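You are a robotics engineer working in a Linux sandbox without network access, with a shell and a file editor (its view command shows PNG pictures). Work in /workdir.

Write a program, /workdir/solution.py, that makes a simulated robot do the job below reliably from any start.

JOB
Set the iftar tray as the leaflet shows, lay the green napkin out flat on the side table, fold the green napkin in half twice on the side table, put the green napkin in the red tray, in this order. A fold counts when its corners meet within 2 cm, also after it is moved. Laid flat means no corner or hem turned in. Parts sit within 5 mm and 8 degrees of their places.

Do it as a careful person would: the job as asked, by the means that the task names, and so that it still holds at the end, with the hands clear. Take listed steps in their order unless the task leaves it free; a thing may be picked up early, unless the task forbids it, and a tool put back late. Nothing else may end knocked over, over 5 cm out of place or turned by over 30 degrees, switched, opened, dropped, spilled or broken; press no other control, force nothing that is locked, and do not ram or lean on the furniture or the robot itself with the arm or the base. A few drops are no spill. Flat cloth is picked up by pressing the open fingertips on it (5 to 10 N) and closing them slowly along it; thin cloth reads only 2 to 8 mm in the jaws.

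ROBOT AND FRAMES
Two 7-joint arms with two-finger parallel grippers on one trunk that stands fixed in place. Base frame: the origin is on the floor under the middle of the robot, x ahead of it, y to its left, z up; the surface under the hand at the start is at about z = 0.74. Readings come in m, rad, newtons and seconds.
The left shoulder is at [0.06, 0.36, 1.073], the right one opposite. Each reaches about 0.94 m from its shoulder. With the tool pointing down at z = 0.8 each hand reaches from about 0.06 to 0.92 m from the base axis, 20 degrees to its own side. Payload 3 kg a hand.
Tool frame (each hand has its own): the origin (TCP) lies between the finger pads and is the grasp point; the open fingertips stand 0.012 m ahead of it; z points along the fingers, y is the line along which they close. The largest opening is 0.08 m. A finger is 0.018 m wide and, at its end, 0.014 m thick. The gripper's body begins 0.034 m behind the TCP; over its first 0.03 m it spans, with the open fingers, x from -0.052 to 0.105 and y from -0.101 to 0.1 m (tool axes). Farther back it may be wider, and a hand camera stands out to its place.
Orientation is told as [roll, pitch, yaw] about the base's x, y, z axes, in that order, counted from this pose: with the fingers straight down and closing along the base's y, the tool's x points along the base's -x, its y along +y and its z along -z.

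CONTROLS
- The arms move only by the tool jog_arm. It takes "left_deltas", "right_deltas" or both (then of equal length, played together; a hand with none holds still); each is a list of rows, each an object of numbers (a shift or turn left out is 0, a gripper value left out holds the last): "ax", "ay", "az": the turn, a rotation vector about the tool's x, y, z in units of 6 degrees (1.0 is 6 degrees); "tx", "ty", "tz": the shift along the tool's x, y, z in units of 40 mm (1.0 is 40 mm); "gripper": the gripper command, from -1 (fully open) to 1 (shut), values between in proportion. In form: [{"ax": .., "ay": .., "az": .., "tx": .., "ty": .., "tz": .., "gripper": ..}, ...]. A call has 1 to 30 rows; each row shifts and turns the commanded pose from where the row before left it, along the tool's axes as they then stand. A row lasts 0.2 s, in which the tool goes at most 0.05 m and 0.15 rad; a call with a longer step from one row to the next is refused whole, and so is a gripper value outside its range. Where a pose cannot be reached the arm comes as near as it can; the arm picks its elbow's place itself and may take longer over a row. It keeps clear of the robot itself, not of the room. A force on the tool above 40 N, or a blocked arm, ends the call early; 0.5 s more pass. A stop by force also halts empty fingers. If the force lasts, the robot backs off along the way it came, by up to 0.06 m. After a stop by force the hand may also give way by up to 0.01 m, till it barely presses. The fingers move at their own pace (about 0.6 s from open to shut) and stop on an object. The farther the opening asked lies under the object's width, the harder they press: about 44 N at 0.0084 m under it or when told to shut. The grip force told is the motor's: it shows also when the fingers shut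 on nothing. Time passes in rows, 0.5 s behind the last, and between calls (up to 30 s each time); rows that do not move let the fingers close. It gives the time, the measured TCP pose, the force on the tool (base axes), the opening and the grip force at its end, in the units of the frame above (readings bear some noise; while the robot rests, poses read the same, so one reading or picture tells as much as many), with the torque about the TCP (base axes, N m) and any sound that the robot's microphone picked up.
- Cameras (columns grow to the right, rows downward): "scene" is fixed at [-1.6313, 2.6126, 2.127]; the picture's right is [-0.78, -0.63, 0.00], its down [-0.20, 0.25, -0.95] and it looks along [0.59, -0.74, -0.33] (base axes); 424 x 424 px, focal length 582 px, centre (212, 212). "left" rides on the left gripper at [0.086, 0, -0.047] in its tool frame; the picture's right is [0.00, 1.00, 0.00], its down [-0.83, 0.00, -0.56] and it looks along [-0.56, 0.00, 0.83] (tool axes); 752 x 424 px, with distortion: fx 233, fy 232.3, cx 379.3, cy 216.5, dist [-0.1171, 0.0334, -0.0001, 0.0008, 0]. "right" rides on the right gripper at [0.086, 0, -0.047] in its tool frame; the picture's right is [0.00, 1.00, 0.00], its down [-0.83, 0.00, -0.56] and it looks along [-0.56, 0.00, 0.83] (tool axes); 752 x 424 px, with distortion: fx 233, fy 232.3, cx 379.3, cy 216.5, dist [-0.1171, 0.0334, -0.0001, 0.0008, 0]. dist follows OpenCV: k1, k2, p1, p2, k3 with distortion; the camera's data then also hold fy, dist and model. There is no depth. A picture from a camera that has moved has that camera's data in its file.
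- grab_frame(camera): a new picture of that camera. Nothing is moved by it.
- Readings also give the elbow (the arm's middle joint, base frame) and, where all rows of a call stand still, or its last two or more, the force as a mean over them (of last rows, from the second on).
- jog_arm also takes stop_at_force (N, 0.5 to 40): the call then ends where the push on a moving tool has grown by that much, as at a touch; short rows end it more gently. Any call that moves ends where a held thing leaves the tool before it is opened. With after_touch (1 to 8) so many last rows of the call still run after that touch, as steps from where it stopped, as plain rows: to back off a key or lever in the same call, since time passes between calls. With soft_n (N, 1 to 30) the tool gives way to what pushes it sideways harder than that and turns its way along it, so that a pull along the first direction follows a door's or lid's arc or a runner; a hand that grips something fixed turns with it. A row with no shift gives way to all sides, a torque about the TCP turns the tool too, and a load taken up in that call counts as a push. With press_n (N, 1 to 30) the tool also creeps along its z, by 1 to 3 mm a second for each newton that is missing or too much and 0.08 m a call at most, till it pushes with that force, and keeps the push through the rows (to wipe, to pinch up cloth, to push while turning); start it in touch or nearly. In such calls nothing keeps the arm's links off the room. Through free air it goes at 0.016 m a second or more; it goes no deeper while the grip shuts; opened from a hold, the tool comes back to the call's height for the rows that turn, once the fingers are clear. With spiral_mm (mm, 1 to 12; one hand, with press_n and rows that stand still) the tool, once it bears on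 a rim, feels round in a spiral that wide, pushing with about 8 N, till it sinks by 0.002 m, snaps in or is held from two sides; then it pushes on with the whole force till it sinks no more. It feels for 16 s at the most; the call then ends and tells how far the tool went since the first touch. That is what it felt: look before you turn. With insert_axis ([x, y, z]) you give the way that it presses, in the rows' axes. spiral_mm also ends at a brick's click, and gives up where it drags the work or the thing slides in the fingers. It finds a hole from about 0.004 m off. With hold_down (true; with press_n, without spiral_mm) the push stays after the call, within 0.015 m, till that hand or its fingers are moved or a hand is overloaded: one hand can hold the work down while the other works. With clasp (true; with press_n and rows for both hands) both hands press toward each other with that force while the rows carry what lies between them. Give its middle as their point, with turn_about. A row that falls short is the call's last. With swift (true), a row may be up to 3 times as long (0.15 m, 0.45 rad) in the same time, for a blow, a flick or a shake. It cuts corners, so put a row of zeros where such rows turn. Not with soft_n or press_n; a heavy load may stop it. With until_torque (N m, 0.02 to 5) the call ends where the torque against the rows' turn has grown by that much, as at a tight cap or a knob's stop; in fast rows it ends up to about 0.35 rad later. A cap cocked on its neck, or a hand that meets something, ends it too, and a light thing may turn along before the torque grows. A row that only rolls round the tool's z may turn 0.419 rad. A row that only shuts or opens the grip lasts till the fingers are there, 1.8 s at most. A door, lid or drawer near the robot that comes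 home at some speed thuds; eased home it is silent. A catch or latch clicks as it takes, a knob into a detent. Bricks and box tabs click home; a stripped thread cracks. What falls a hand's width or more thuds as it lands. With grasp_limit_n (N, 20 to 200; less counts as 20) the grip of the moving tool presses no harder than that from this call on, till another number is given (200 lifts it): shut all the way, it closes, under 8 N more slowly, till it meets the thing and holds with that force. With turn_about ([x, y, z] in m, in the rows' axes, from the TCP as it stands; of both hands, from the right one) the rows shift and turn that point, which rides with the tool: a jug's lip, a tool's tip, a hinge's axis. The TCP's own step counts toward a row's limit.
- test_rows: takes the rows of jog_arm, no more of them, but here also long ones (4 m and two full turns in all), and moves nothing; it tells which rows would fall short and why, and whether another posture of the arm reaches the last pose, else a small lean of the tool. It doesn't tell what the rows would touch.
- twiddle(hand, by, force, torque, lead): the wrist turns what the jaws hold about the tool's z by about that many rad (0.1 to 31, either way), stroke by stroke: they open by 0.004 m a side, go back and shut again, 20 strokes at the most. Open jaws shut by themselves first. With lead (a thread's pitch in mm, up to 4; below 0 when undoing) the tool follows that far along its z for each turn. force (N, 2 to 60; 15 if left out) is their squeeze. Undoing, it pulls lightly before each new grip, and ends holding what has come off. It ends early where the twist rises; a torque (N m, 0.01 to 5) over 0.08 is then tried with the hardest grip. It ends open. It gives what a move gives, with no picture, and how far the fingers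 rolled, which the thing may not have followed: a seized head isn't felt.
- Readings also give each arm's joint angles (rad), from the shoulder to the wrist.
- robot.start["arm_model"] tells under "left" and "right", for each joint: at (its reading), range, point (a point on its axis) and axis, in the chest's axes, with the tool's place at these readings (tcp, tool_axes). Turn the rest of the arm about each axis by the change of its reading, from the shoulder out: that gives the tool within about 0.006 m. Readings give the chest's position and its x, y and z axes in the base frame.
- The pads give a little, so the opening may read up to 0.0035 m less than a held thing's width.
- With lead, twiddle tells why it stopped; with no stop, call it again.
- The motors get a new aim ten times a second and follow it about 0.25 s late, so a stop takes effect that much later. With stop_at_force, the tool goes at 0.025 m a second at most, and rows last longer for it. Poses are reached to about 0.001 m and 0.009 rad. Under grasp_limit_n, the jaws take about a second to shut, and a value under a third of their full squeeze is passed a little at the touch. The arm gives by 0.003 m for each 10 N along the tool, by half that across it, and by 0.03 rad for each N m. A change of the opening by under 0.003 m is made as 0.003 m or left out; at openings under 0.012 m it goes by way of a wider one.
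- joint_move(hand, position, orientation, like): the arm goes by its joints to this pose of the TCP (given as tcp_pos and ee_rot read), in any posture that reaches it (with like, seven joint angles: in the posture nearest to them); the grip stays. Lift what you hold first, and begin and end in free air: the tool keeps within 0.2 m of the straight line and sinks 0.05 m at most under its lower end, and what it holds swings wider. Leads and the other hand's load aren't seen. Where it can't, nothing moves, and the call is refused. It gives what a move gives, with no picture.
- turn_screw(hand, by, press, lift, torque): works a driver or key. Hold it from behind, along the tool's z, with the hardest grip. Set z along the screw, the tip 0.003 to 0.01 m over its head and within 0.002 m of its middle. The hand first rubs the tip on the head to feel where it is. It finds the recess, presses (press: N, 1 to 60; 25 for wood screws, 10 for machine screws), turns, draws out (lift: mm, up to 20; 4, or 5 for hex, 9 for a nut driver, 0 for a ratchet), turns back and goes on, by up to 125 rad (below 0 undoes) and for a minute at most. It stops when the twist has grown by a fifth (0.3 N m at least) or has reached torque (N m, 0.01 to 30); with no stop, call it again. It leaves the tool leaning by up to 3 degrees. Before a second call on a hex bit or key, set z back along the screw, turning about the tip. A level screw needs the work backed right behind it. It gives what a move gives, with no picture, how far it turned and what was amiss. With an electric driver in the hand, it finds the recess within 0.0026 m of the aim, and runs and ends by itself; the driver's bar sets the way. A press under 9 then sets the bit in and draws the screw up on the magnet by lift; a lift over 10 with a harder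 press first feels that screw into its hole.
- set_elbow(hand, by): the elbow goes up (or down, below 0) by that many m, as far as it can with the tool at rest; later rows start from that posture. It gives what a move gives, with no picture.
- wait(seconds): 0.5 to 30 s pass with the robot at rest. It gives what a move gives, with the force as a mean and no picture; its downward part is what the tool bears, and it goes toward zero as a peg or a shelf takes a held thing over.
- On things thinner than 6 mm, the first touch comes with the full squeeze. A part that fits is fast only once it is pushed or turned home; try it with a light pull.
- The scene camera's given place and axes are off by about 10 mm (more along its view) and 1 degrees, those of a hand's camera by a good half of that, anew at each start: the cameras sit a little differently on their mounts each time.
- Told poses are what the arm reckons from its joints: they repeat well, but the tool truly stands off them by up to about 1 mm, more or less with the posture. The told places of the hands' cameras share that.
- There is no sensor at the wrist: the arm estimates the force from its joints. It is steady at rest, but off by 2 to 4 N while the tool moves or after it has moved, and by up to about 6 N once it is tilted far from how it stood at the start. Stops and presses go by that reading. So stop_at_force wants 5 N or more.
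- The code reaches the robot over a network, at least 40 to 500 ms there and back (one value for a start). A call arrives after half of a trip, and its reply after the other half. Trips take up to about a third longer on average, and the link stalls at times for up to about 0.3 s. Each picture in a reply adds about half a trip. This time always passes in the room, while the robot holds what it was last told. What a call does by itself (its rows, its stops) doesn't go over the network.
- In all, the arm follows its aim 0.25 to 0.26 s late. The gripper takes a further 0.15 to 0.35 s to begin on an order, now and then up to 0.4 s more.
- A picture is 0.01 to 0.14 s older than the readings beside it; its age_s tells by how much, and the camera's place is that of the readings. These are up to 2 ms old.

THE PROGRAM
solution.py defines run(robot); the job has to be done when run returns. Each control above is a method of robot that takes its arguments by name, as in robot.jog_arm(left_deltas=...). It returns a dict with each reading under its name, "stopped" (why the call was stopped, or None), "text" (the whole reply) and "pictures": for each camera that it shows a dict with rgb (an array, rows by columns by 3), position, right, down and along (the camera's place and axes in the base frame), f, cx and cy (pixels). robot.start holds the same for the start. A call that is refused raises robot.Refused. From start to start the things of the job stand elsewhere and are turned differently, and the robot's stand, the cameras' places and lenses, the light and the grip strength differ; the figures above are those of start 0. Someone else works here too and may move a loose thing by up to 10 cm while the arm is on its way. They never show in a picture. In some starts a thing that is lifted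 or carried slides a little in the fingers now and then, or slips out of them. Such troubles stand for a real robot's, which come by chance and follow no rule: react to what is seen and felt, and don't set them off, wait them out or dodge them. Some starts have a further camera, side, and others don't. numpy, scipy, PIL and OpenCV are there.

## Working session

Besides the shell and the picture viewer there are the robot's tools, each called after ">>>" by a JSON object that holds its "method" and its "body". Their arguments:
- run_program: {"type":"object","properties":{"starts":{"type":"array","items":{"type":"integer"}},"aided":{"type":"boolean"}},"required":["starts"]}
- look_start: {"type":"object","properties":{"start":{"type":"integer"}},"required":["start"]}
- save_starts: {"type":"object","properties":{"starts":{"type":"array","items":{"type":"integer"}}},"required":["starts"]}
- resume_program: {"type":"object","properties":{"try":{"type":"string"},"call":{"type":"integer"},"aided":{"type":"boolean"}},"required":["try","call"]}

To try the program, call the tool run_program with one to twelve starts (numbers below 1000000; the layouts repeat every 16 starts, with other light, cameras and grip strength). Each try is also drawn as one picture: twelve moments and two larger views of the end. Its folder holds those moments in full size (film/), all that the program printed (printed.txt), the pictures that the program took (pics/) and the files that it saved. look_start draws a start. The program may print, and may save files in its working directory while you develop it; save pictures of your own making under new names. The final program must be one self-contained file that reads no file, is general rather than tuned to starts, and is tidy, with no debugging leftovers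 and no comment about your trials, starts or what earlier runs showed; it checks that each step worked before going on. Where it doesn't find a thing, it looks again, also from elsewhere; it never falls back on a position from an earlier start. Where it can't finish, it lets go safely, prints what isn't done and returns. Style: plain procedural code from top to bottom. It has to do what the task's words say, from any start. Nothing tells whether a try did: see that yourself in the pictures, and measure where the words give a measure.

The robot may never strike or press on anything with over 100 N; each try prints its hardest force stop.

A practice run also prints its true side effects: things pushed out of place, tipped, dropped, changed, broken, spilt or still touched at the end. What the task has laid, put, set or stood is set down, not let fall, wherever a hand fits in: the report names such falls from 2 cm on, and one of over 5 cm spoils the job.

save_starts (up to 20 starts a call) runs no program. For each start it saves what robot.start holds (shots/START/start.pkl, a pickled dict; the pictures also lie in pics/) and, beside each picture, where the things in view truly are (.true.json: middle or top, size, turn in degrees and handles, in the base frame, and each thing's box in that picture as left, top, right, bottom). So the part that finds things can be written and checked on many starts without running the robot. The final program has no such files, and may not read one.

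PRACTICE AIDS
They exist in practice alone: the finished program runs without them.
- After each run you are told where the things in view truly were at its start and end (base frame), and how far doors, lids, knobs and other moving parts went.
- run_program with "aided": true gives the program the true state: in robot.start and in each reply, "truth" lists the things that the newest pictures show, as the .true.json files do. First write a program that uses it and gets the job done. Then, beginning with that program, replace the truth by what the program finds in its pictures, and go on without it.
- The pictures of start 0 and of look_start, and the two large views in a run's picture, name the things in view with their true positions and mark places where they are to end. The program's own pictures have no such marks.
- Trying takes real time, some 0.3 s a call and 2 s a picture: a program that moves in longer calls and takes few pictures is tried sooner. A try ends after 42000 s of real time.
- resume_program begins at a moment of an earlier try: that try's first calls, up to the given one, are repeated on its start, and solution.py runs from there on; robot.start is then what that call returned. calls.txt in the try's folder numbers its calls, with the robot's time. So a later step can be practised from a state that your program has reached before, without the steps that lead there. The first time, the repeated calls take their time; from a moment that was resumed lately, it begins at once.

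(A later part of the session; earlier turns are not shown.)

```bash
cd /workdir && cat src/a_motion.py src/b_camera.py src/k_run.py
```

```text
import itertools

import cv2
import numpy as np
from scipy import ndimage
from scipy.optimize import least_squares
from scipy.spatial.transform import Rotation

HANDS = ("left", "right")
UP = np.array([0.0, 0.0, 1.0])
TOOL_DOWN = np.diag([-1.0, 1.0, -1.0])
TIP = 0.012           # fingertips ahead of the TCP
MAX_GAP = 0.08
TABLE_Z = 0.74
TABLE_WIDTH = 1.23
ROW_KEYS = ("tx", "ty", "tz", "ax", "ay", "az")

# The steps of the job.
SET = "set the tray as the leaflet shows"
LAY = "lay the napkin out flat"
FOLD = "fold the napkin in half twice"
PUT = "put the napkin in the tray"

# What the program knows: the robot, its last readings, and all that it has measured.
S = {}


def require(condition, trouble):
    """Break off the step in hand unless the condition holds."""
    if not condition:
        raise RuntimeError(trouble)


def attempt(action, *arguments, **options):
    """Carry out an action and tell whether it got to its end."""
    try:
        action(*arguments, **options)
    except (RuntimeError, S["robot"].Refused) as trouble:
        print(f"{action.__name__} broke off: {trouble}.")
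        return False
    return True


# ---------------------------------------------------------------- geometry

def unit(v):
    return np.asarray(v, float) / max(np.linalg.norm(v), 1e-12)


def wrap(angle, period=360.0):
    return (angle + period / 2) % period - period / 2


def heading(v):
    return np.degrees(np.arctan2(v[1], v[0]))


def direction(degrees):
    return np.array([np.cos(np.radians(degrees)), np.sin(np.radians(degrees))])


def left_of(way):
    return np.array([-way[1], way[0]])


def at(xy, z):
    return np.array([xy[0], xy[1], z], float)


def turn(axis, degrees):
    return Rotation.from_rotvec(unit(axis) * np.radians(degrees)).as_matrix()


def attitude(yaw, pitch=0.0, roll=0.0):
    """Tool axes. At yaw 0 the camera looks along +x; a positive pitch lifts it."""
    return Rotation.from_euler("xyz", [roll, pitch, yaw], degrees=True).as_matrix() @ TOOL_DOWN


# ---------------------------------------------------------------- moving

def other(hand):
    return "left" if hand == "right" else "right"


def pose(hand):
    reading = S["reading"]
    axes = Rotation.from_euler("xyz", reading[hand + "_ee_rot"]).as_matrix() @ TOOL_DOWN
    return np.array(reading[hand + "_tcp_pos"]), axes


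def gap(hand):
    return S["reading"][hand + "_finger_gap"]


def force(hand):
    return np.array(S["reading"][hand + "_wrist_force"])


def grip_value(opening):
    return float(np.clip(1 - 2 * opening / MAX_GAP, -1, 1))


def jog(rows, **options):
    S["reading"] = S["robot"].jog_arm(**{hand + "_deltas": r for hand, r in rows.items()}, **options)
    return S["reading"]["stopped"]


def angles_of(hand, axes):
    """The tool's yaw, counted within the span of this hand's wrist, and its lean about the base's x and y."""
    hinge = np.cross(-UP, axes[:, 2])
    lean = unit(hinge) * np.degrees(np.arctan2(np.linalg.norm(hinge), -axes[2, 2]))
    yaw = heading(Rotation.from_rotvec(-lean, degrees=True).apply(-axes[:, 0]))
    middle = np.interp(np.linalg.norm(lean), [45, 90], [70, 15]) * (1 if hand == "right" else -1)
    return np.array([middle + wrap(yaw - middle), lean[0], lean[1]])


def axes_of(angles):
    return Rotation.from_rotvec([angles[1], angles[2], 0], degrees=True).as_matrix() @ attitude(angles[0])


def row_between(a, b):
    shift = a[1].T @ (b[0] - a[0]) / 0.04
    twist = Rotation.from_matrix(a[1].T @ b[1]).as_rotvec(degrees=True) / 6
    return dict(zip(ROW_KEYS, map(float, (*shift, *twist))))


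def rows_along(paths, step, swing=7.5):
    """Rows that lead each hand through its poses, the hands keeping pace."""
    last = {hand: pose(hand) for hand in paths}
    rows = {hand: [] for hand in paths}
    for goals in zip(*paths.values()):
        legs = {hand: (last[hand][0], np.asarray(goal[0]) - last[hand][0], angles_of(hand, last[hand][1]),
                       angles_of(hand, goal[1]) - angles_of(hand, last[hand][1]))
                for hand, goal in zip(paths, goals)}
        count = max(max(np.linalg.norm(leg[1]) / step, (abs(leg[3][0]) + np.hypot(*leg[3][1:])) / swing) for leg in legs.values())
        count = max(1, int(np.ceil(count)))
        for hand, (place, shift, angles, change) in legs.items():
            for part in np.arange(1, count + 1) / count:
                here = place + part * shift, axes_of(angles + part * change)
                rows[hand].append(row_between(last[hand], here))
                last[hand] = here
    return rows


def over_table(place, axes):
    """Whether fingertips, hand, camera and wrist all stay over the table in this pose, or beside it."""
    hand = np.array([[0, 0, TIP - 0.002], [0.105, 0, -0.034], [-0.052, 0, -0.034], [0, 0.102, -0.034], [0, -0.102, -0.034]])
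    points = place + np.vstack([hand @ axes.T, -0.21 * axes[:, 2] - 0.11 * UP])
    return ((points[:, 2] > TABLE_Z) | (points[:, 1] > S["table"][1] - 0.002)).all()


def arm_at(hand, joints):
    """The TCP and the tool's axes at these joint angles, and a point on each joint's axis with that axis."""
    model = S["robot"].start["arm_model"][hand]
    place, turned, points, axes = np.array(S["reading"]["chest position"]), np.eye(3), [], []
    for point, axis, angle in zip(model["point"], model["axis"], np.degrees(joints - model["at"])):
        points.append(place + turned @ point)
        axes.append(turned @ axis)
        turned = turned @ turn(axis, angle)
        place = points[-1] - turned @ point
    return place + turned @ model["tcp"], turned @ np.transpose(model["tool_axes"]), np.array(points), np.array(axes)


def elbow_keeps_off_wall(rows):
    """Foresee the right elbow: the arm turns its joints as little as it can, but may swing anywhere when one is at its end or races."""
    joints, track = np.array(S["reading"]["right_joint angles"]), []
    low, high = np.transpose(S["robot"].start["arm_model"]["right"]["range"])
    low, high = np.minimum(low + 0.01, joints - 0.005), np.maximum(high - 0.01, joints + 0.005)
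    for row in np.repeat([[row[key] / 2 for key in ROW_KEYS] for row in rows], 2, 0):
        tcp, tool, points, axes = arm_at("right", joints)
        effect = np.vstack([np.cross(axes, tcp - points).T, axes.T])
        change = np.linalg.pinv(effect, 0.005) @ np.r_[tool @ row[:3] * 0.04, tool @ np.radians(6 * row[3:])]
        joints = joints + change
        calm = ((low < joints) & (joints < high) & (np.abs(change) < 0.25)).all()
        track.append(points[3, 1] - 0.02 if calm else points[1, 1] - np.linalg.norm(points[3] - points[1]))
    return min(track) > min(S["wall"] + 0.08, S["reading"]["right_elbow"][1] - 0.025)


def feasible(paths):
    """Whether the arms reach all of these paths, the hands staying over the table and the right elbow off the wall."""
    if not all(over_table(*goal) for path in paths.values() for goal in path):
        return False
    if "right" in paths and not elbow_keeps_off_wall(rows_along(paths, 0.045)["right"]):
        return False
    for coarseness in itertools.count(1):
        rows = rows_along(paths, 0.045 * coarseness, 7.5 * coarseness)
        if len(next(iter(rows.values()))) <= 30:
            return "every row is in reach" in S["robot"].test_rows(**{hand + "_deltas": r for hand, r in rows.items()})["text"]


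def follow(paths, step=0.045, opening=None, **options):
    """Lead each hand through the poses in paths[hand], and check that it got to the last."""
    rows = rows_along(paths, step)
    count = len(next(iter(rows.values())))
    require(feasible(paths), "a pose is out of reach")
    if opening is not None:
        for r in rows.values():
            r[0]["gripper"] = grip_value(opening)
    for first in range(0, count, 30):
        stopped = jog({hand: r[first:first + 30] for hand, r in rows.items()}, **options)
        require(not stopped, f"a move was stopped ({stopped})")
    require(all(np.linalg.norm(pose(hand)[0] - path[-1][0]) < 0.012 for hand, path in paths.items()), "a move fell short")


def by_hand(steps):
    """The paths that a list of steps makes, each step with a pose for every hand that moves."""
    return {hand: [poses[hand] for poses in steps] for hand in steps[0]}


def move(hand, place, axes=None, **options):
    follow({hand: [(np.asarray(place, float), pose(hand)[1] if axes is None else axes)]}, **options)


def set_fingers(hand, opening, **options):
    jog({hand: [{"gripper": grip_value(opening)}]}, **options)
    return gap(hand)


# ---------------------------------------------------------------- cameras

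# A hand's camera in its tool frame, as built; the true mount is measured at each start.
CAMERA_PLACE = np.array([0.086, 0.0, -0.047])
CAMERA_AXES = np.array([[0.0, 1.0, 0.0], [-0.827, 0.0, -0.5622], [-0.5622, 0.0, 0.827]]).T


def look(hand):
    """A new picture of this hand's camera, with the pose and opening that the hand had."""
    picture = S["robot"].grab_frame(camera=hand)["pictures"][hand]
    return dict(picture, hand=hand, tool=pose(hand), gap=gap(hand))


def camera_pose(view):
    """Place and axes (right, down, along) of a view's camera, with its mount corrected."""
    mount = S["mount"][view["hand"]]
    place, axes = view["tool"]
    return place + axes @ (CAMERA_PLACE + CAMERA_AXES @ mount[:3]), axes @ CAMERA_AXES @ cv2.Rodrigues(mount[3:])[0]


def project(view, points):
    """Pixels of base-frame points; those that the lens cannot see land far outside the picture."""
    place, axes = camera_pose(view)
    local = (np.asarray(points) - place) @ axes
    depth = np.maximum(local[..., 2], 1e-6)
    x, y = np.clip(local[..., 0] / depth, -3, 3), np.clip(local[..., 1] / depth, -3, 3)
    k1, k2, p1, p2, k3 = view["dist"]
    r2 = x * x + y * y
    radial = 1 + r2 * (k1 + r2 * (k2 + r2 * k3))
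    return np.stack([view["f"] * (x * radial + 2 * p1 * x * y + p2 * (r2 + 2 * x * x)) + view["cx"] - 0.5,
                     view["fy"] * (y * radial + 2 * p2 * x * y + p1 * (r2 + 2 * y * y)) + view["cy"] - 0.5], -1)


def rays(view, pixels):
    """The camera's place and the unit directions in which it sees the pixels."""
    place, axes = camera_pose(view)
    lens = np.array([[view["f"], 0, view["cx"] - 0.5], [0, view["fy"], view["cy"] - 0.5], [0, 0, 1]])
    flat = cv2.undistortPointsIter(np.array(pixels, float).reshape(-1, 1, 2), lens, np.array(view["dist"], float),
                                   None, None, (cv2.TERM_CRITERIA_COUNT, 25, 0))[:, 0]
    ways = np.column_stack([flat, np.ones(len(flat))]) @ axes.T
    return place, ways / np.linalg.norm(ways, axis=1, keepdims=True)


def on_plane(view, pixels, z):
    place, ways = rays(view, pixels)
    return place[:2] + ways[:, :2] * ((z - place[2]) / np.minimum(ways[:, 2], -1e-3))[:, None]


def sample(image, pixels):
    pixels = np.asarray(pixels, np.float32)
    return cv2.remap(image, pixels[..., 0], pixels[..., 1], cv2.INTER_LINEAR)


def box_corners(xs, ys, zs):
    return np.array([[x, y, z] for x in xs for y in ys for z in zs])


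def clear_pixels(view):
    """1 where the picture shows the room, 0 where the hand's own fingers and body may hide it."""
    if "clear" not in view:
        clear = np.zeros(view["rgb"].shape[:2], np.uint8)
        clear[2:-2, 2:-2] = 1
        place, axes = view["tool"]
        half = view["gap"] / 2
        parts = [box_corners([0.0, 0.035], np.linspace(-0.1, 0.1, 9), [-0.032, -0.06])]
        for side in (-1, 1):
            pad = box_corners([-0.011, 0.011], side * (half + np.array([-0.003, 0.017])), [-0.012, 0.014])
            root = box_corners([-0.013, 0.013], side * (half + np.array([-0.003, 0.031])), [-0.03, -0.06])
            parts += [pad, np.vstack([pad[::2], root])]
        for part in parts:
            cv2.fillConvexPoly(clear, cv2.convexHull(project(view, place + part @ axes.T).astype(np.int32)), 0)
        view["clear"] = clear
    return view["clear"]


def plan_grid(low, high, cell):
    """The xy of every cell of a plan; rows run along x, columns along y."""
    return np.stack(np.meshgrid(np.arange(low[0], high[0], cell), np.arange(low[1], high[1], cell), indexing="ij"), -1)


def raised(xy, z):
    xy = np.asarray(xy, float)
    return np.concatenate([xy, np.full(xy.shape[:-1] + (1,), z)], -1)


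def plan_of(view, grid, z):
    """The view as seen from straight above at height z, and where it is valid."""
    pixels = project(view, raised(grid, z))
    return sample(view["rgb"], pixels).astype(np.float32), sample(clear_pixels(view), pixels) > 0


# ---------------------------------------------------------------- the job

def run(robot):
    S.clear()
    S.update(robot=robot, reading=robot.start, mount={hand: np.zeros(6) for hand in HANDS},
             obstacles={}, wall=-1.0, table=(0.0, 1.0), held=None, loose=[], set=[])
    done = set()
    if any(attempt(look_round) for _ in range(3)) and set_tray():
        done.add(SET)
        see_to_napkin(done)
        for hand in HANDS:
            attempt(park, hand)
    for step in (SET, LAY, FOLD, PUT):
        print(f"{'Done' if step in done else 'NOT done'}: {step}.")
```

```bash
cd /workdir && cat src/d_room.py src/h_napkin.py
```

```text
# ---------------------------------------------------------------- the leaflet, and room for the hands

LEAFLET_LEAN = np.radians(28)
# The red patches in the leaflet's lower row of panels: across the sheet, and up along it.
LEAFLET_PATCHES = ([(0.116, 0.019), (0.187, 0.019), (0.187, 0.122), (0.116, 0.122)],
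                   [(0.028, 0.112), (0.096, 0.104), (0.073, 0.035), (0.006, 0.045)],
                   [(-0.198, 0.014), (-0.078, 0.014), (-0.078, 0.06), (-0.19, 0.06)],
                   [(-0.078, 0.014), (0.0, 0.014), (0.0, 0.03), (-0.078, 0.03)])
SHOULDER = {"left": np.array([0.06, 0.36, 1.073]), "right": np.array([0.06, -0.36, 1.073])}
FOLDED_ARM = 0.225     # the wrist comes no nearer to the shoulder


def on_leaflet(frame, grid):
    """Base points of sheet points (up, across); the frame lies in the middle of the sheet's foot."""
    xy = placed(frame, np.stack([grid[..., 1], grid[..., 0] * np.sin(LEAFLET_LEAN)], -1))
    return np.concatenate([xy, TABLE_Z + grid[..., :1] * np.cos(LEAFLET_LEAN)], -1)


def find_leaflet(view):
    """The leaflet's frame and how well it matches the view (1 at best)."""
    cell = 0.005
    model = np.zeros((27, 85), np.float32)
    for patch in LEAFLET_PATCHES:
        cv2.fillPoly(model, [np.round((np.array(patch) + [0.21, 0]) / cell).astype(np.int32)], 1)
    rgb = cv2.blur(view["rgb"], (3, 3)).astype(np.float32)
    red = np.where(clear_pixels(view), is_red(rgb) & (rgb[..., 0] > 1.3 * rgb[..., 1]), 0.4).astype(np.float32)
    grid = plan_grid([0, -0.65], [0.134, 0.65], cell)
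    best, best_match = None, -1.0
    for x in np.arange(0.52, 0.96, 0.008):
        for yaw in np.arange(-123.0, -56.0, 3.0):
            frame = np.array([x, view["position"][1], yaw])
            match = cv2.matchTemplate(sample(red, project(view, on_leaflet(frame, grid))), model, cv2.TM_CCOEFF_NORMED)[0]
            if match.max() > best_match:
                best, best_match = np.r_[placed(frame, [grid[0, match.argmax() + 42, 1], 0]), yaw], match.max()
    return best, best_match


def note_leaflet(frame):
    sheet = on_leaflet(frame, plan_grid([0, -0.215], [0.305, 0.216], 0.01)).reshape(-1, 3)
    stand = raised(placed(frame, plan_grid([-0.215, 0], [0.216, 0.2], 0.01).reshape(-1, 2)), TABLE_Z + 0.003)
    S["leaflet"] = frame
    S["obstacles"]["leaflet"] = np.vstack([sheet, stand])


def note_tray(frame):
    cells = plan_grid(-TRAY_HALF, TRAY_HALF + 0.001, 0.005).reshape(-1, 2)
    rim = cells[(np.abs(cells) > TRAY_HALF - 0.006).any(1)]
    S["tray"] = frame
    S["obstacles"]["tray"] = raised(placed(frame, rim), TABLE_Z + 0.016)


def hand_boxes(opening):
    """The hand as boxes (low corner, high corner) in its tool frame; the fingers come first."""
    half = opening / 2
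    return np.array([[[-0.009, half, -0.01], [0.009, half + 0.014, TIP]],
                     [[-0.009, -half - 0.014, -0.01], [0.009, -half, TIP]],
                     [[-0.011, half + 0.003, -0.034], [0.011, half + 0.026, -0.01]],
                     [[-0.011, -half - 0.026, -0.034], [0.011, -half - 0.003, -0.01]],
                     [[-0.026, -0.103, -0.11], [0.026, 0.103, -0.034]],
                     [[-0.052, -0.02, -0.11], [-0.026, 0.02, -0.034]],
                     [[0.026, -0.025, -0.1], [0.106, 0.025, -0.034]],
                     [[-0.055, -0.06, -0.3], [0.06, 0.06, -0.09]]])


def clearance(place, axes, opening=MAX_GAP, ignore=()):
    """The least distance of the hand in this pose from the known things, the wall and, fingers aside, the table."""
    boxes = hand_boxes(opening)
    body = place + np.vstack([box_corners(*box.T) for box in boxes[4:]]) @ axes.T
    least = min(0.1, body[:, 2].min() - TABLE_Z, body[:, 1].min() - S["wall"])
    if S["held"] and "held" not in ignore:
        load = points_of(S["held"])
        boxes = np.concatenate([boxes, [[load.min(0), load.max(0)]]])
    for name, points in S["obstacles"].items():
        near = points[np.abs(points - place).max(1) < 0.33]
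        if name not in ignore and len(near):
            local = ((near - place) @ axes)[:, None]
            outside = np.maximum(boxes[:, 0] - local, local - boxes[:, 1])
            least = min(least, (np.linalg.norm(np.maximum(outside, 0), axis=2) + np.minimum(outside.max(2), 0)).min())
    return least


def wrist_of(hand, place, axes):
    """The wrist's place from the shoulder in this pose, and its twist and its bend in degrees, with the elbow upright."""
    arm = place - 0.207 * axes[:, 2] - SHOULDER[hand]
    ahead = unit(at(arm, 0))
    outward = unit(ahead - axes[:, 2] * (ahead @ axes[:, 2]))
    wrist = arm - 0.088 * outward
    twist = heading([-outward @ axes[:, 0], -outward @ axes[:, 1]]) - (45 if hand == "right" else -45)
    slant = np.degrees(np.arccos(min((wrist @ wrist + 0.0476) / (0.786 * np.linalg.norm(wrist)), 1))) + 12
    return wrist, wrap(twist), heading([wrist @ ahead, wrist[2]]) - slant - heading([axes[:, 2] @ ahead, axes[2, 2]])


def reach_margin(hand, place, axes):
    """How far the pose lies inside the arm's reach, in metres; below 0 it is out of reach."""
    wrist, twist, _ = wrist_of(hand, place, axes)
    return min(0.705 - np.linalg.norm(wrist), np.linalg.norm(wrist) - FOLDED_ARM, (148 - abs(twist)) * 0.003)


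def in_reach(hand, place, axes):
    """The pose at place, leaned toward or away from the shoulder as little as the arm needs."""
    place = np.asarray(place, float)
    hinge = np.cross(place - SHOULDER[hand], UP)
    leaned = (turn(hinge, lean) @ axes for lean in sorted(range(-45, 46, 3), key=abs))
    return place, next((a for a in leaned if reach_margin(hand, place, a) > 0), axes)


def viewing_pose(target, yaw, pitch, distance):
    """The pose in which the camera sees target from that distance, well clear of the fingers."""
    axes = attitude(yaw, pitch)
    sight = axes @ np.array([-np.sin(np.radians(42)), 0, np.cos(np.radians(42))])
    return target - distance * sight - axes @ CAMERA_PLACE, axes


def way_is_clear(hand, start, goal, opening):
    """Whether the straight way keeps off all things, and far enough from the shoulder."""
    first, last = angles_of(hand, start[1]), angles_of(hand, goal[1])
    count = int(max(np.linalg.norm(goal[0] - start[0]) / 0.02, np.abs(last - first).sum() / 10)) + 2
    between = ((start[0] + part * (goal[0] - start[0]), axes_of(first + part * (last - first))) for part in np.linspace(0, 1, count)[1:-1])
    return all(np.linalg.norm(wrist_of(hand, *p)[0]) > FOLDED_ARM - 0.002 and clearance(*p, opening) > 0.012 for p in between)


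def route(hand, goal, lowest=0.0, opening=MAX_GAP):
    """Poses that lead to goal: up as far as is needed, across (round the leaflet, the shoulder or the glass), and down."""
    start = pose(hand)
    outward = SHOULDER[hand][:2] + 0.42 * direction(bearing(hand, (start[0] + goal[0]) / 2))
    for z in np.arange(max(lowest, min(start[0][2], goal[0][2])), 1.06, 0.02):
        first, last = [(at(p, max(z, p[2])), axes) for p, axes in (start, goal)]
        detours = [[], [(at(outward, z), goal[1])], [(p - [0.08 * (p[0] > 0.45), 0, 0], axes) for p, axes in (first, last)]]
        if S["held"]:
            detours.append([(at(placed(S["tray"], FREE_END), z), goal[1])])
        for detour in detours:
            way = [first, *detour, last]
            if all(way_is_clear(hand, a, b, opening) for a, b in zip(way, way[1:])):
                return way + [goal]
    return [(at(p, max(1.06, p[2])), axes) for p, axes in (start, goal)] + [goal]


def look_at(hand, target, yaw, pitch=25.0, distance=0.24):
    """A view of target from about the asked side, or None if the hand finds no room for it."""
    straighten(hand)
    for more_yaw in (0, 20, -20, 45, -45):
        for more_pitch, farther in ((0, 0), (0, 0.04), (-15, 0.02), (-15, 0.07), (-30, 0.05), (-30, 0.12), (-40, 0.16)):
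            goal = viewing_pose(target, yaw + more_yaw, max(pitch + more_pitch, -20), distance + farther)
            if reach_margin(hand, *goal) > 0 and clearance(*goal) > 0.025:
                path = {hand: route(hand, goal)}
                if feasible(path):
                    follow(path, opening=MAX_GAP)
                    return look(hand)
    return None


def bearing(hand, xy):
    return heading(np.asarray(xy)[:2] - SHOULDER[hand][:2])


def swing_to(hand, place, axes):
    """Go to a pose in free air by the joints, ending with the elbow upright."""
    swing, twist = np.radians([bearing(hand, place - 0.2 * axes[:, 2]), angles_of(hand, axes)[0]]) * (1 if hand == "left" else -1)
    S["reading"] = S["robot"].joint_move(
        hand=hand, position=place.tolist(), orientation=Rotation.from_matrix(axes @ TOOL_DOWN).as_euler("xyz").tolist(),
        like=[-swing, 0.0, 0.0, 2.2, 0.0, 1.0, twist - swing])
    require(not S["reading"]["stopped"], "a move by the joints was stopped")


def straighten(hand):
    """Stand the elbow of an empty hand upright again if it has drifted, so that it keeps off the wall and the other arm."""
    joints, (place, axes) = S["reading"][hand + "_joint angles"], pose(hand)
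    if abs(joints[2]) > (0.5 if place[2] > 0.95 else 0.8) or abs(joints[4]) > 1.5 or S["reading"][hand + "_elbow"][1] < S["wall"] + 0.14:
        if place[2] > 0.95 or attempt(move, hand, *in_reach(hand, at(place, 0.96), axes)):
            attempt(swing_to, hand, *pose(hand))
        else:
            S["reading"] = S["robot"].set_elbow(hand=hand, by=0.1)


def travel(hand, goal, lowest=0.0, opening=MAX_GAP):
    """Take the empty hand to goal."""
    straighten(hand)
    follow({hand: route(hand, goal, lowest, opening)}, opening=opening)


def park(hand):
    """Take the empty hand out of the other's way."""
    y, yaw = (0.62, -45) if hand == "left" else (min(-0.38, S["tray"][1] - 0.36), 30)
    goal = np.array([0.42, y, 1.05]), attitude(yaw)
    if np.linalg.norm(pose(hand)[0] - goal[0]) > 0.02:
        place, axes = pose(hand)
        for z in (0.98, 0.93, 0.88):
            if place[2] > z - 0.01 or attempt(move, hand, *in_reach(hand, at(place, z), axes)):
                break
        if not attempt(travel, hand, goal, 1.0):
            require(pose(hand)[0][2] > 0.86, f"the {hand} arm is stuck")
            swing_to(hand, *goal)
    straighten(hand)


def calibrate(hand, earlier):
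    """Look at the two rings from several sides and fit the camera's mount to these and the earlier views. Gives the views."""
    side = 1 if hand == "right" else -1
    for more in (0, 25, -15):
        target = at(placed(S["tray"], (BOWL_RING + GLASS_RING) / 2), TRAY_Z)
        views = list(filter(None, [look_at(hand, target, bearing(hand, target) + side * (yaw + more), pitch, distance)
                                   for yaw, pitch, distance in ((-50, 28, 0.25), (0, -5, 0.3), (55, 30, 0.34), (115, 20, 0.25))]))
        for used in (earlier + views, views):
            frame = fit_mounts(used, S["tray"]) if views else None
            if frame is not None:
                note_tray(frame)
                return views
        find_tray(hand)
    raise RuntimeError(f"the {hand} camera could not be measured")


def find_tray(hand):
    """Find the empty tray from above, looking from further places if need be."""
    y = S["tray"][1] if "tray" in S else pose(hand)[0][1] + 0.05
    for x, aside in ((0.5, 0.0), (0.58, 0.1), (0.45, -0.1), (0.5, 0.2)):
        attempt(follow, {hand: route(hand, in_reach(hand, [x, y + aside, 1.05], attitude(0, 20)), 1.0)})
        frame = tray_from_rings(look(hand))
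        if frame is not None:
            note_tray(frame)
            return True
    return False


def locate_leaflet(hand):
    for aside in (0.0, 0.12, -0.12):
        move(hand, [0.53, S["tray"][1] + aside, 1.05], attitude(0, -12))
        frame, match = find_leaflet(look(hand))
        if match > 0.55:
            note_leaflet(frame)
            return True
    return False


def edge_on_line(view, inside, way, length):
    """How far from a place inside it the table top ends along way, or None: its tint is greener than all beyond it."""
    grid = placed(np.r_[inside, heading(way)], plan_grid([0, -0.06], [length, 0.06], 0.001))
    rgb, valid = plan_of(view, grid, TABLE_Z)
    seen = valid.sum(1) > 20
    if seen.sum() < 100:
        return None
    colours = np.ma.median(np.ma.array(np.log(rgb + 10), mask=~np.dstack([valid] * 3)), 1)
    colours = np.column_stack([np.interp(np.arange(len(seen)), np.flatnonzero(seen), channel) for channel in colours[seen].T])
    slope = np.linalg.norm(ndimage.gaussian_filter1d(colours, 1.5, axis=0, order=1), axis=1)
    fading = -ndimage.gaussian_filter1d(colours[:, 1] - colours[:, 0], 5, order=1)
    edge = np.argmax(np.minimum(slope, 0.03) * np.minimum(fading, 0.003) * np.linspace(1, 0.5, len(seen)))
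    edge = max(edge - 4, 0) + slope[max(edge - 4, 0):edge + 5].argmax()
    return 0.001 * edge if fading[edge] > 0.001 else None


def measure_table():
    """Find the table's left and front edges. The wall stands at its right end."""
    for x, aside in ((0.45, 0.48), (0.5, 0.4), (0.42, 0.55)):
        y = S["tray"][1] + aside
        travel("left", (np.array([x, y, 1.05]), attitude(0, 20)))
        view = look("left")
        left = edge_on_line(view, [x, y - 0.1], direction(90), 0.35)
        front = left and edge_on_line(view, [x, y - 0.18 + left], direction(180), 0.3)
        if front:
            S["table"], S["wall"] = (x - front, y - 0.1 + left), y - 0.1 + left - TABLE_WIDTH
            return True
    return False


# ---------------------------------------------------------------- seeing the napkin

NAPKIN = 0.30
CHECK = 0.0294        # from stripe to stripe of its pattern; a stripe runs along each hem
CLOTH_CELL = 0.001


def napkin_in(view, middle, z):
    """The napkin's outline (counter-clockwise from above) and the plan it was taken from, or None."""
    grid = plan_grid(middle - 0.36, middle + 0.36, CLOTH_CELL)
    rgb, valid = plan_of(view, grid, z)
    red, green, blue = np.moveaxis(cv2.GaussianBlur(rgb, (0, 0), 0.8), -1, 0)
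    greenness = (green - red) / (green + 15)
    plain = np.median(greenness[valid & (np.abs(greenness) < 0.2)])
    mask = ((greenness > plain + 0.12) & (green > blue) & valid).astype(np.uint8)
    mask &= cv2.dilate(cv2.erode((greenness > plain + 0.22).astype(np.uint8), np.ones((5, 5))), np.ones((41, 41)))
    mask = cv2.morphologyEx(mask, cv2.MORPH_OPEN, np.ones((3, 3)))
    mask = cv2.morphologyEx(mask, cv2.MORPH_CLOSE, cv2.getStructuringElement(cv2.MORPH_ELLIPSE, (21, 21)))
    contour = max(cv2.findContours(mask, cv2.RETR_EXTERNAL, cv2.CHAIN_APPROX_NONE)[0], key=cv2.contourArea, default=None)
    if contour is None or cv2.contourArea(contour) * CLOTH_CELL ** 2 < 0.004:
        return None
    filled = cv2.fillPoly(np.zeros_like(mask), [contour], 1)
    outline = grid[contour[:, 0, 1], contour[:, 0, 0]]
    if cv2.contourArea(outline.astype(np.float32), oriented=True) < 0:
        outline = outline[::-1]
    hidden = cv2.erode(valid.astype(np.uint8), np.ones((7, 7)), borderValue=0) == 0
    return {"outline": outline, "middle": grid[filled > 0].mean(0), "area": filled.sum() * CLOTH_CELL ** 2,
            "whole": not (hidden & (filled > 0)).any(), "origin": grid[0, 0], "light": np.log(rgb[..., 0] + 20)}


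def weave_at(napkin, xy):
    """The checked pattern round xy as a complex number: its clearness, and four times its heading."""
    cells = (xy + plan_grid([-0.02, -0.02], [0.02, 0.02], CLOTH_CELL) - napkin["origin"]) / CLOTH_CELL
    light = cv2.GaussianBlur(sample(napkin["light"], cells[..., ::-1]), (0, 0), 1.2)
    slope = np.gradient(light, axis=0) + 1j * np.gradient(light, axis=1)
    return (np.abs(slope) ** 2 * np.exp(4j * np.angle(slope))).sum() / ((np.abs(slope) ** 2).sum() + 1e-9)


def depth_in(napkin, xy):
    """How far xy lies inside the outline."""
    return cv2.pointPolygonTest(napkin["outline"].astype(np.float32), tuple(map(float, xy)), True)


def corners_of(napkin):
    """Tips of the outline, those most like a flat corner first, each with the heading of its diagonal."""
    outline, tips = napkin["outline"], []
    for i in range(0, len(outline), 2):
        sides = unit(outline[(i + 40) % len(outline)] - outline[i]), unit(outline[i - 40] - outline[i])
        inward = left_of(unit(sides[0] - sides[1]))
        if inward @ sides[0] > 0.3:
            weave = -weave_at(napkin, outline[i] + 0.04 * inward) * np.exp(-4j * np.radians(heading(inward)))
            tips.append((inward @ sides[0], weave, outline[i], heading(inward) + np.angle(weave, deg=True) / 4))
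    tips = [tip for tip in tips if all(tip[0] >= other[0] or np.linalg.norm(tip[2] - other[2]) > 0.03 for other in tips)]
    return [tip[2:] for tip in sorted(tips, key=lambda tip: abs(tip[0] - 0.7) - tip[1].real)]


def rectangle_of(napkin):
    """The least rectangle round the outline: its frame, its sides, and how far the outline stays from its corners."""
    centre, sides, angle = cv2.minAreaRect((napkin["outline"] / CLOTH_CELL).astype(np.float32))
    frame, sides = np.r_[np.array(centre) * CLOTH_CELL, angle], np.array(sides) * CLOTH_CELL
    if sides[0] < sides[1]:
        frame[2], sides = angle - 90, sides[::-1]
    corners = placed(frame, np.array([[1, 1], [-1, 1], [-1, -1], [1, -1]]) * sides / 2)
    return frame, sides, np.linalg.norm(napkin["outline"][:, None] - corners, axis=2).min(0)


def bluntness(napkin):
    """The width of the bluntest corner just behind its tip: a corner that is turned in ends broad."""
    local = within(rectangle_of(napkin)[0] + [0, 0, 45], napkin["outline"])
    return max(np.ptp(across[along > along.max() - 0.004]) for along, across in (local.T, -local.T, local.T[::-1], -local.T[::-1]))


def lies_flat(napkin):
    _, sides, missing = rectangle_of(napkin)
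    return sides.min() > NAPKIN - 0.008 and missing.max() < 0.022 and napkin["area"] > 0.94 * NAPKIN ** 2 and bluntness(napkin) < 0.032


def lies_folded(napkin):
    """Whether the napkin fills a square of half its side: layers that do not meet would make it larger or cut its corners."""
    _, sides, missing = rectangle_of(napkin)
    return np.abs(sides - NAPKIN / 2).max() < 0.011 and missing.max() < 0.015


def edge_toward(napkin, way):
    """The middle of the napkin's side that faces this way, its outward direction, and how far off the other side is."""
    frame, sides, _ = rectangle_of(napkin)
    quarter = round((heading(way) - frame[2]) / 90)
    outward = direction(frame[2] + 90 * quarter)
    return frame[:2] + outward * sides[quarter % 2] / 2, outward, sides[quarter % 2]


def halfway(napkin, xy, way):
    """The napkin's middle on the line through xy along way, from its outline and its middle stripe."""
    local = within(np.r_[xy, heading(way)], napkin["outline"])
    ends = local[np.abs(local[:, 1]) < 0.004, 0]
    middle = (ends.min() + ends.max()) / 2
    strip = plan_grid([-1.5 * CHECK, -0.008], [1.5 * CHECK, 0.008], CLOTH_CELL)
    cells = (placed(np.r_[xy + middle * way, heading(way)], strip) - napkin["origin"]) / CLOTH_CELL
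    light = sample(napkin["light"], cells[..., ::-1]).mean(1)
    stripe = np.angle((light - light.mean()) @ np.exp(2j * np.pi * strip[:, 0, 0] / CHECK)) * CHECK / (2 * np.pi)
    return xy + (middle + 0.6 * stripe) * way


def see_napkin(middle):
    """Look down on the napkin with the left camera, from new places until it is wholly in the picture."""
    napkin, axes = None, attitude(-90, 18)
    for aside in ([0, 0], [0, 0.15], [0.15, 0], [-0.15, 0], [0, -0.15], [0, -0.3]):
        spot = napkin["middle"] if napkin else middle + aside
        camera = at(np.clip(spot, [0.36, -0.3], [0.62, 0.7]) + 0.04 * axes[:2, 0], 1.1)
        travel("left", in_reach("left", camera - axes @ CAMERA_PLACE, axes), 0.9)
        napkin = napkin_in(look("left"), spot, surface_z(spot) + 0.002)
        if napkin and napkin["whole"]:
            break
    require(napkin, "the napkin is not to be seen")
    return napkin
```

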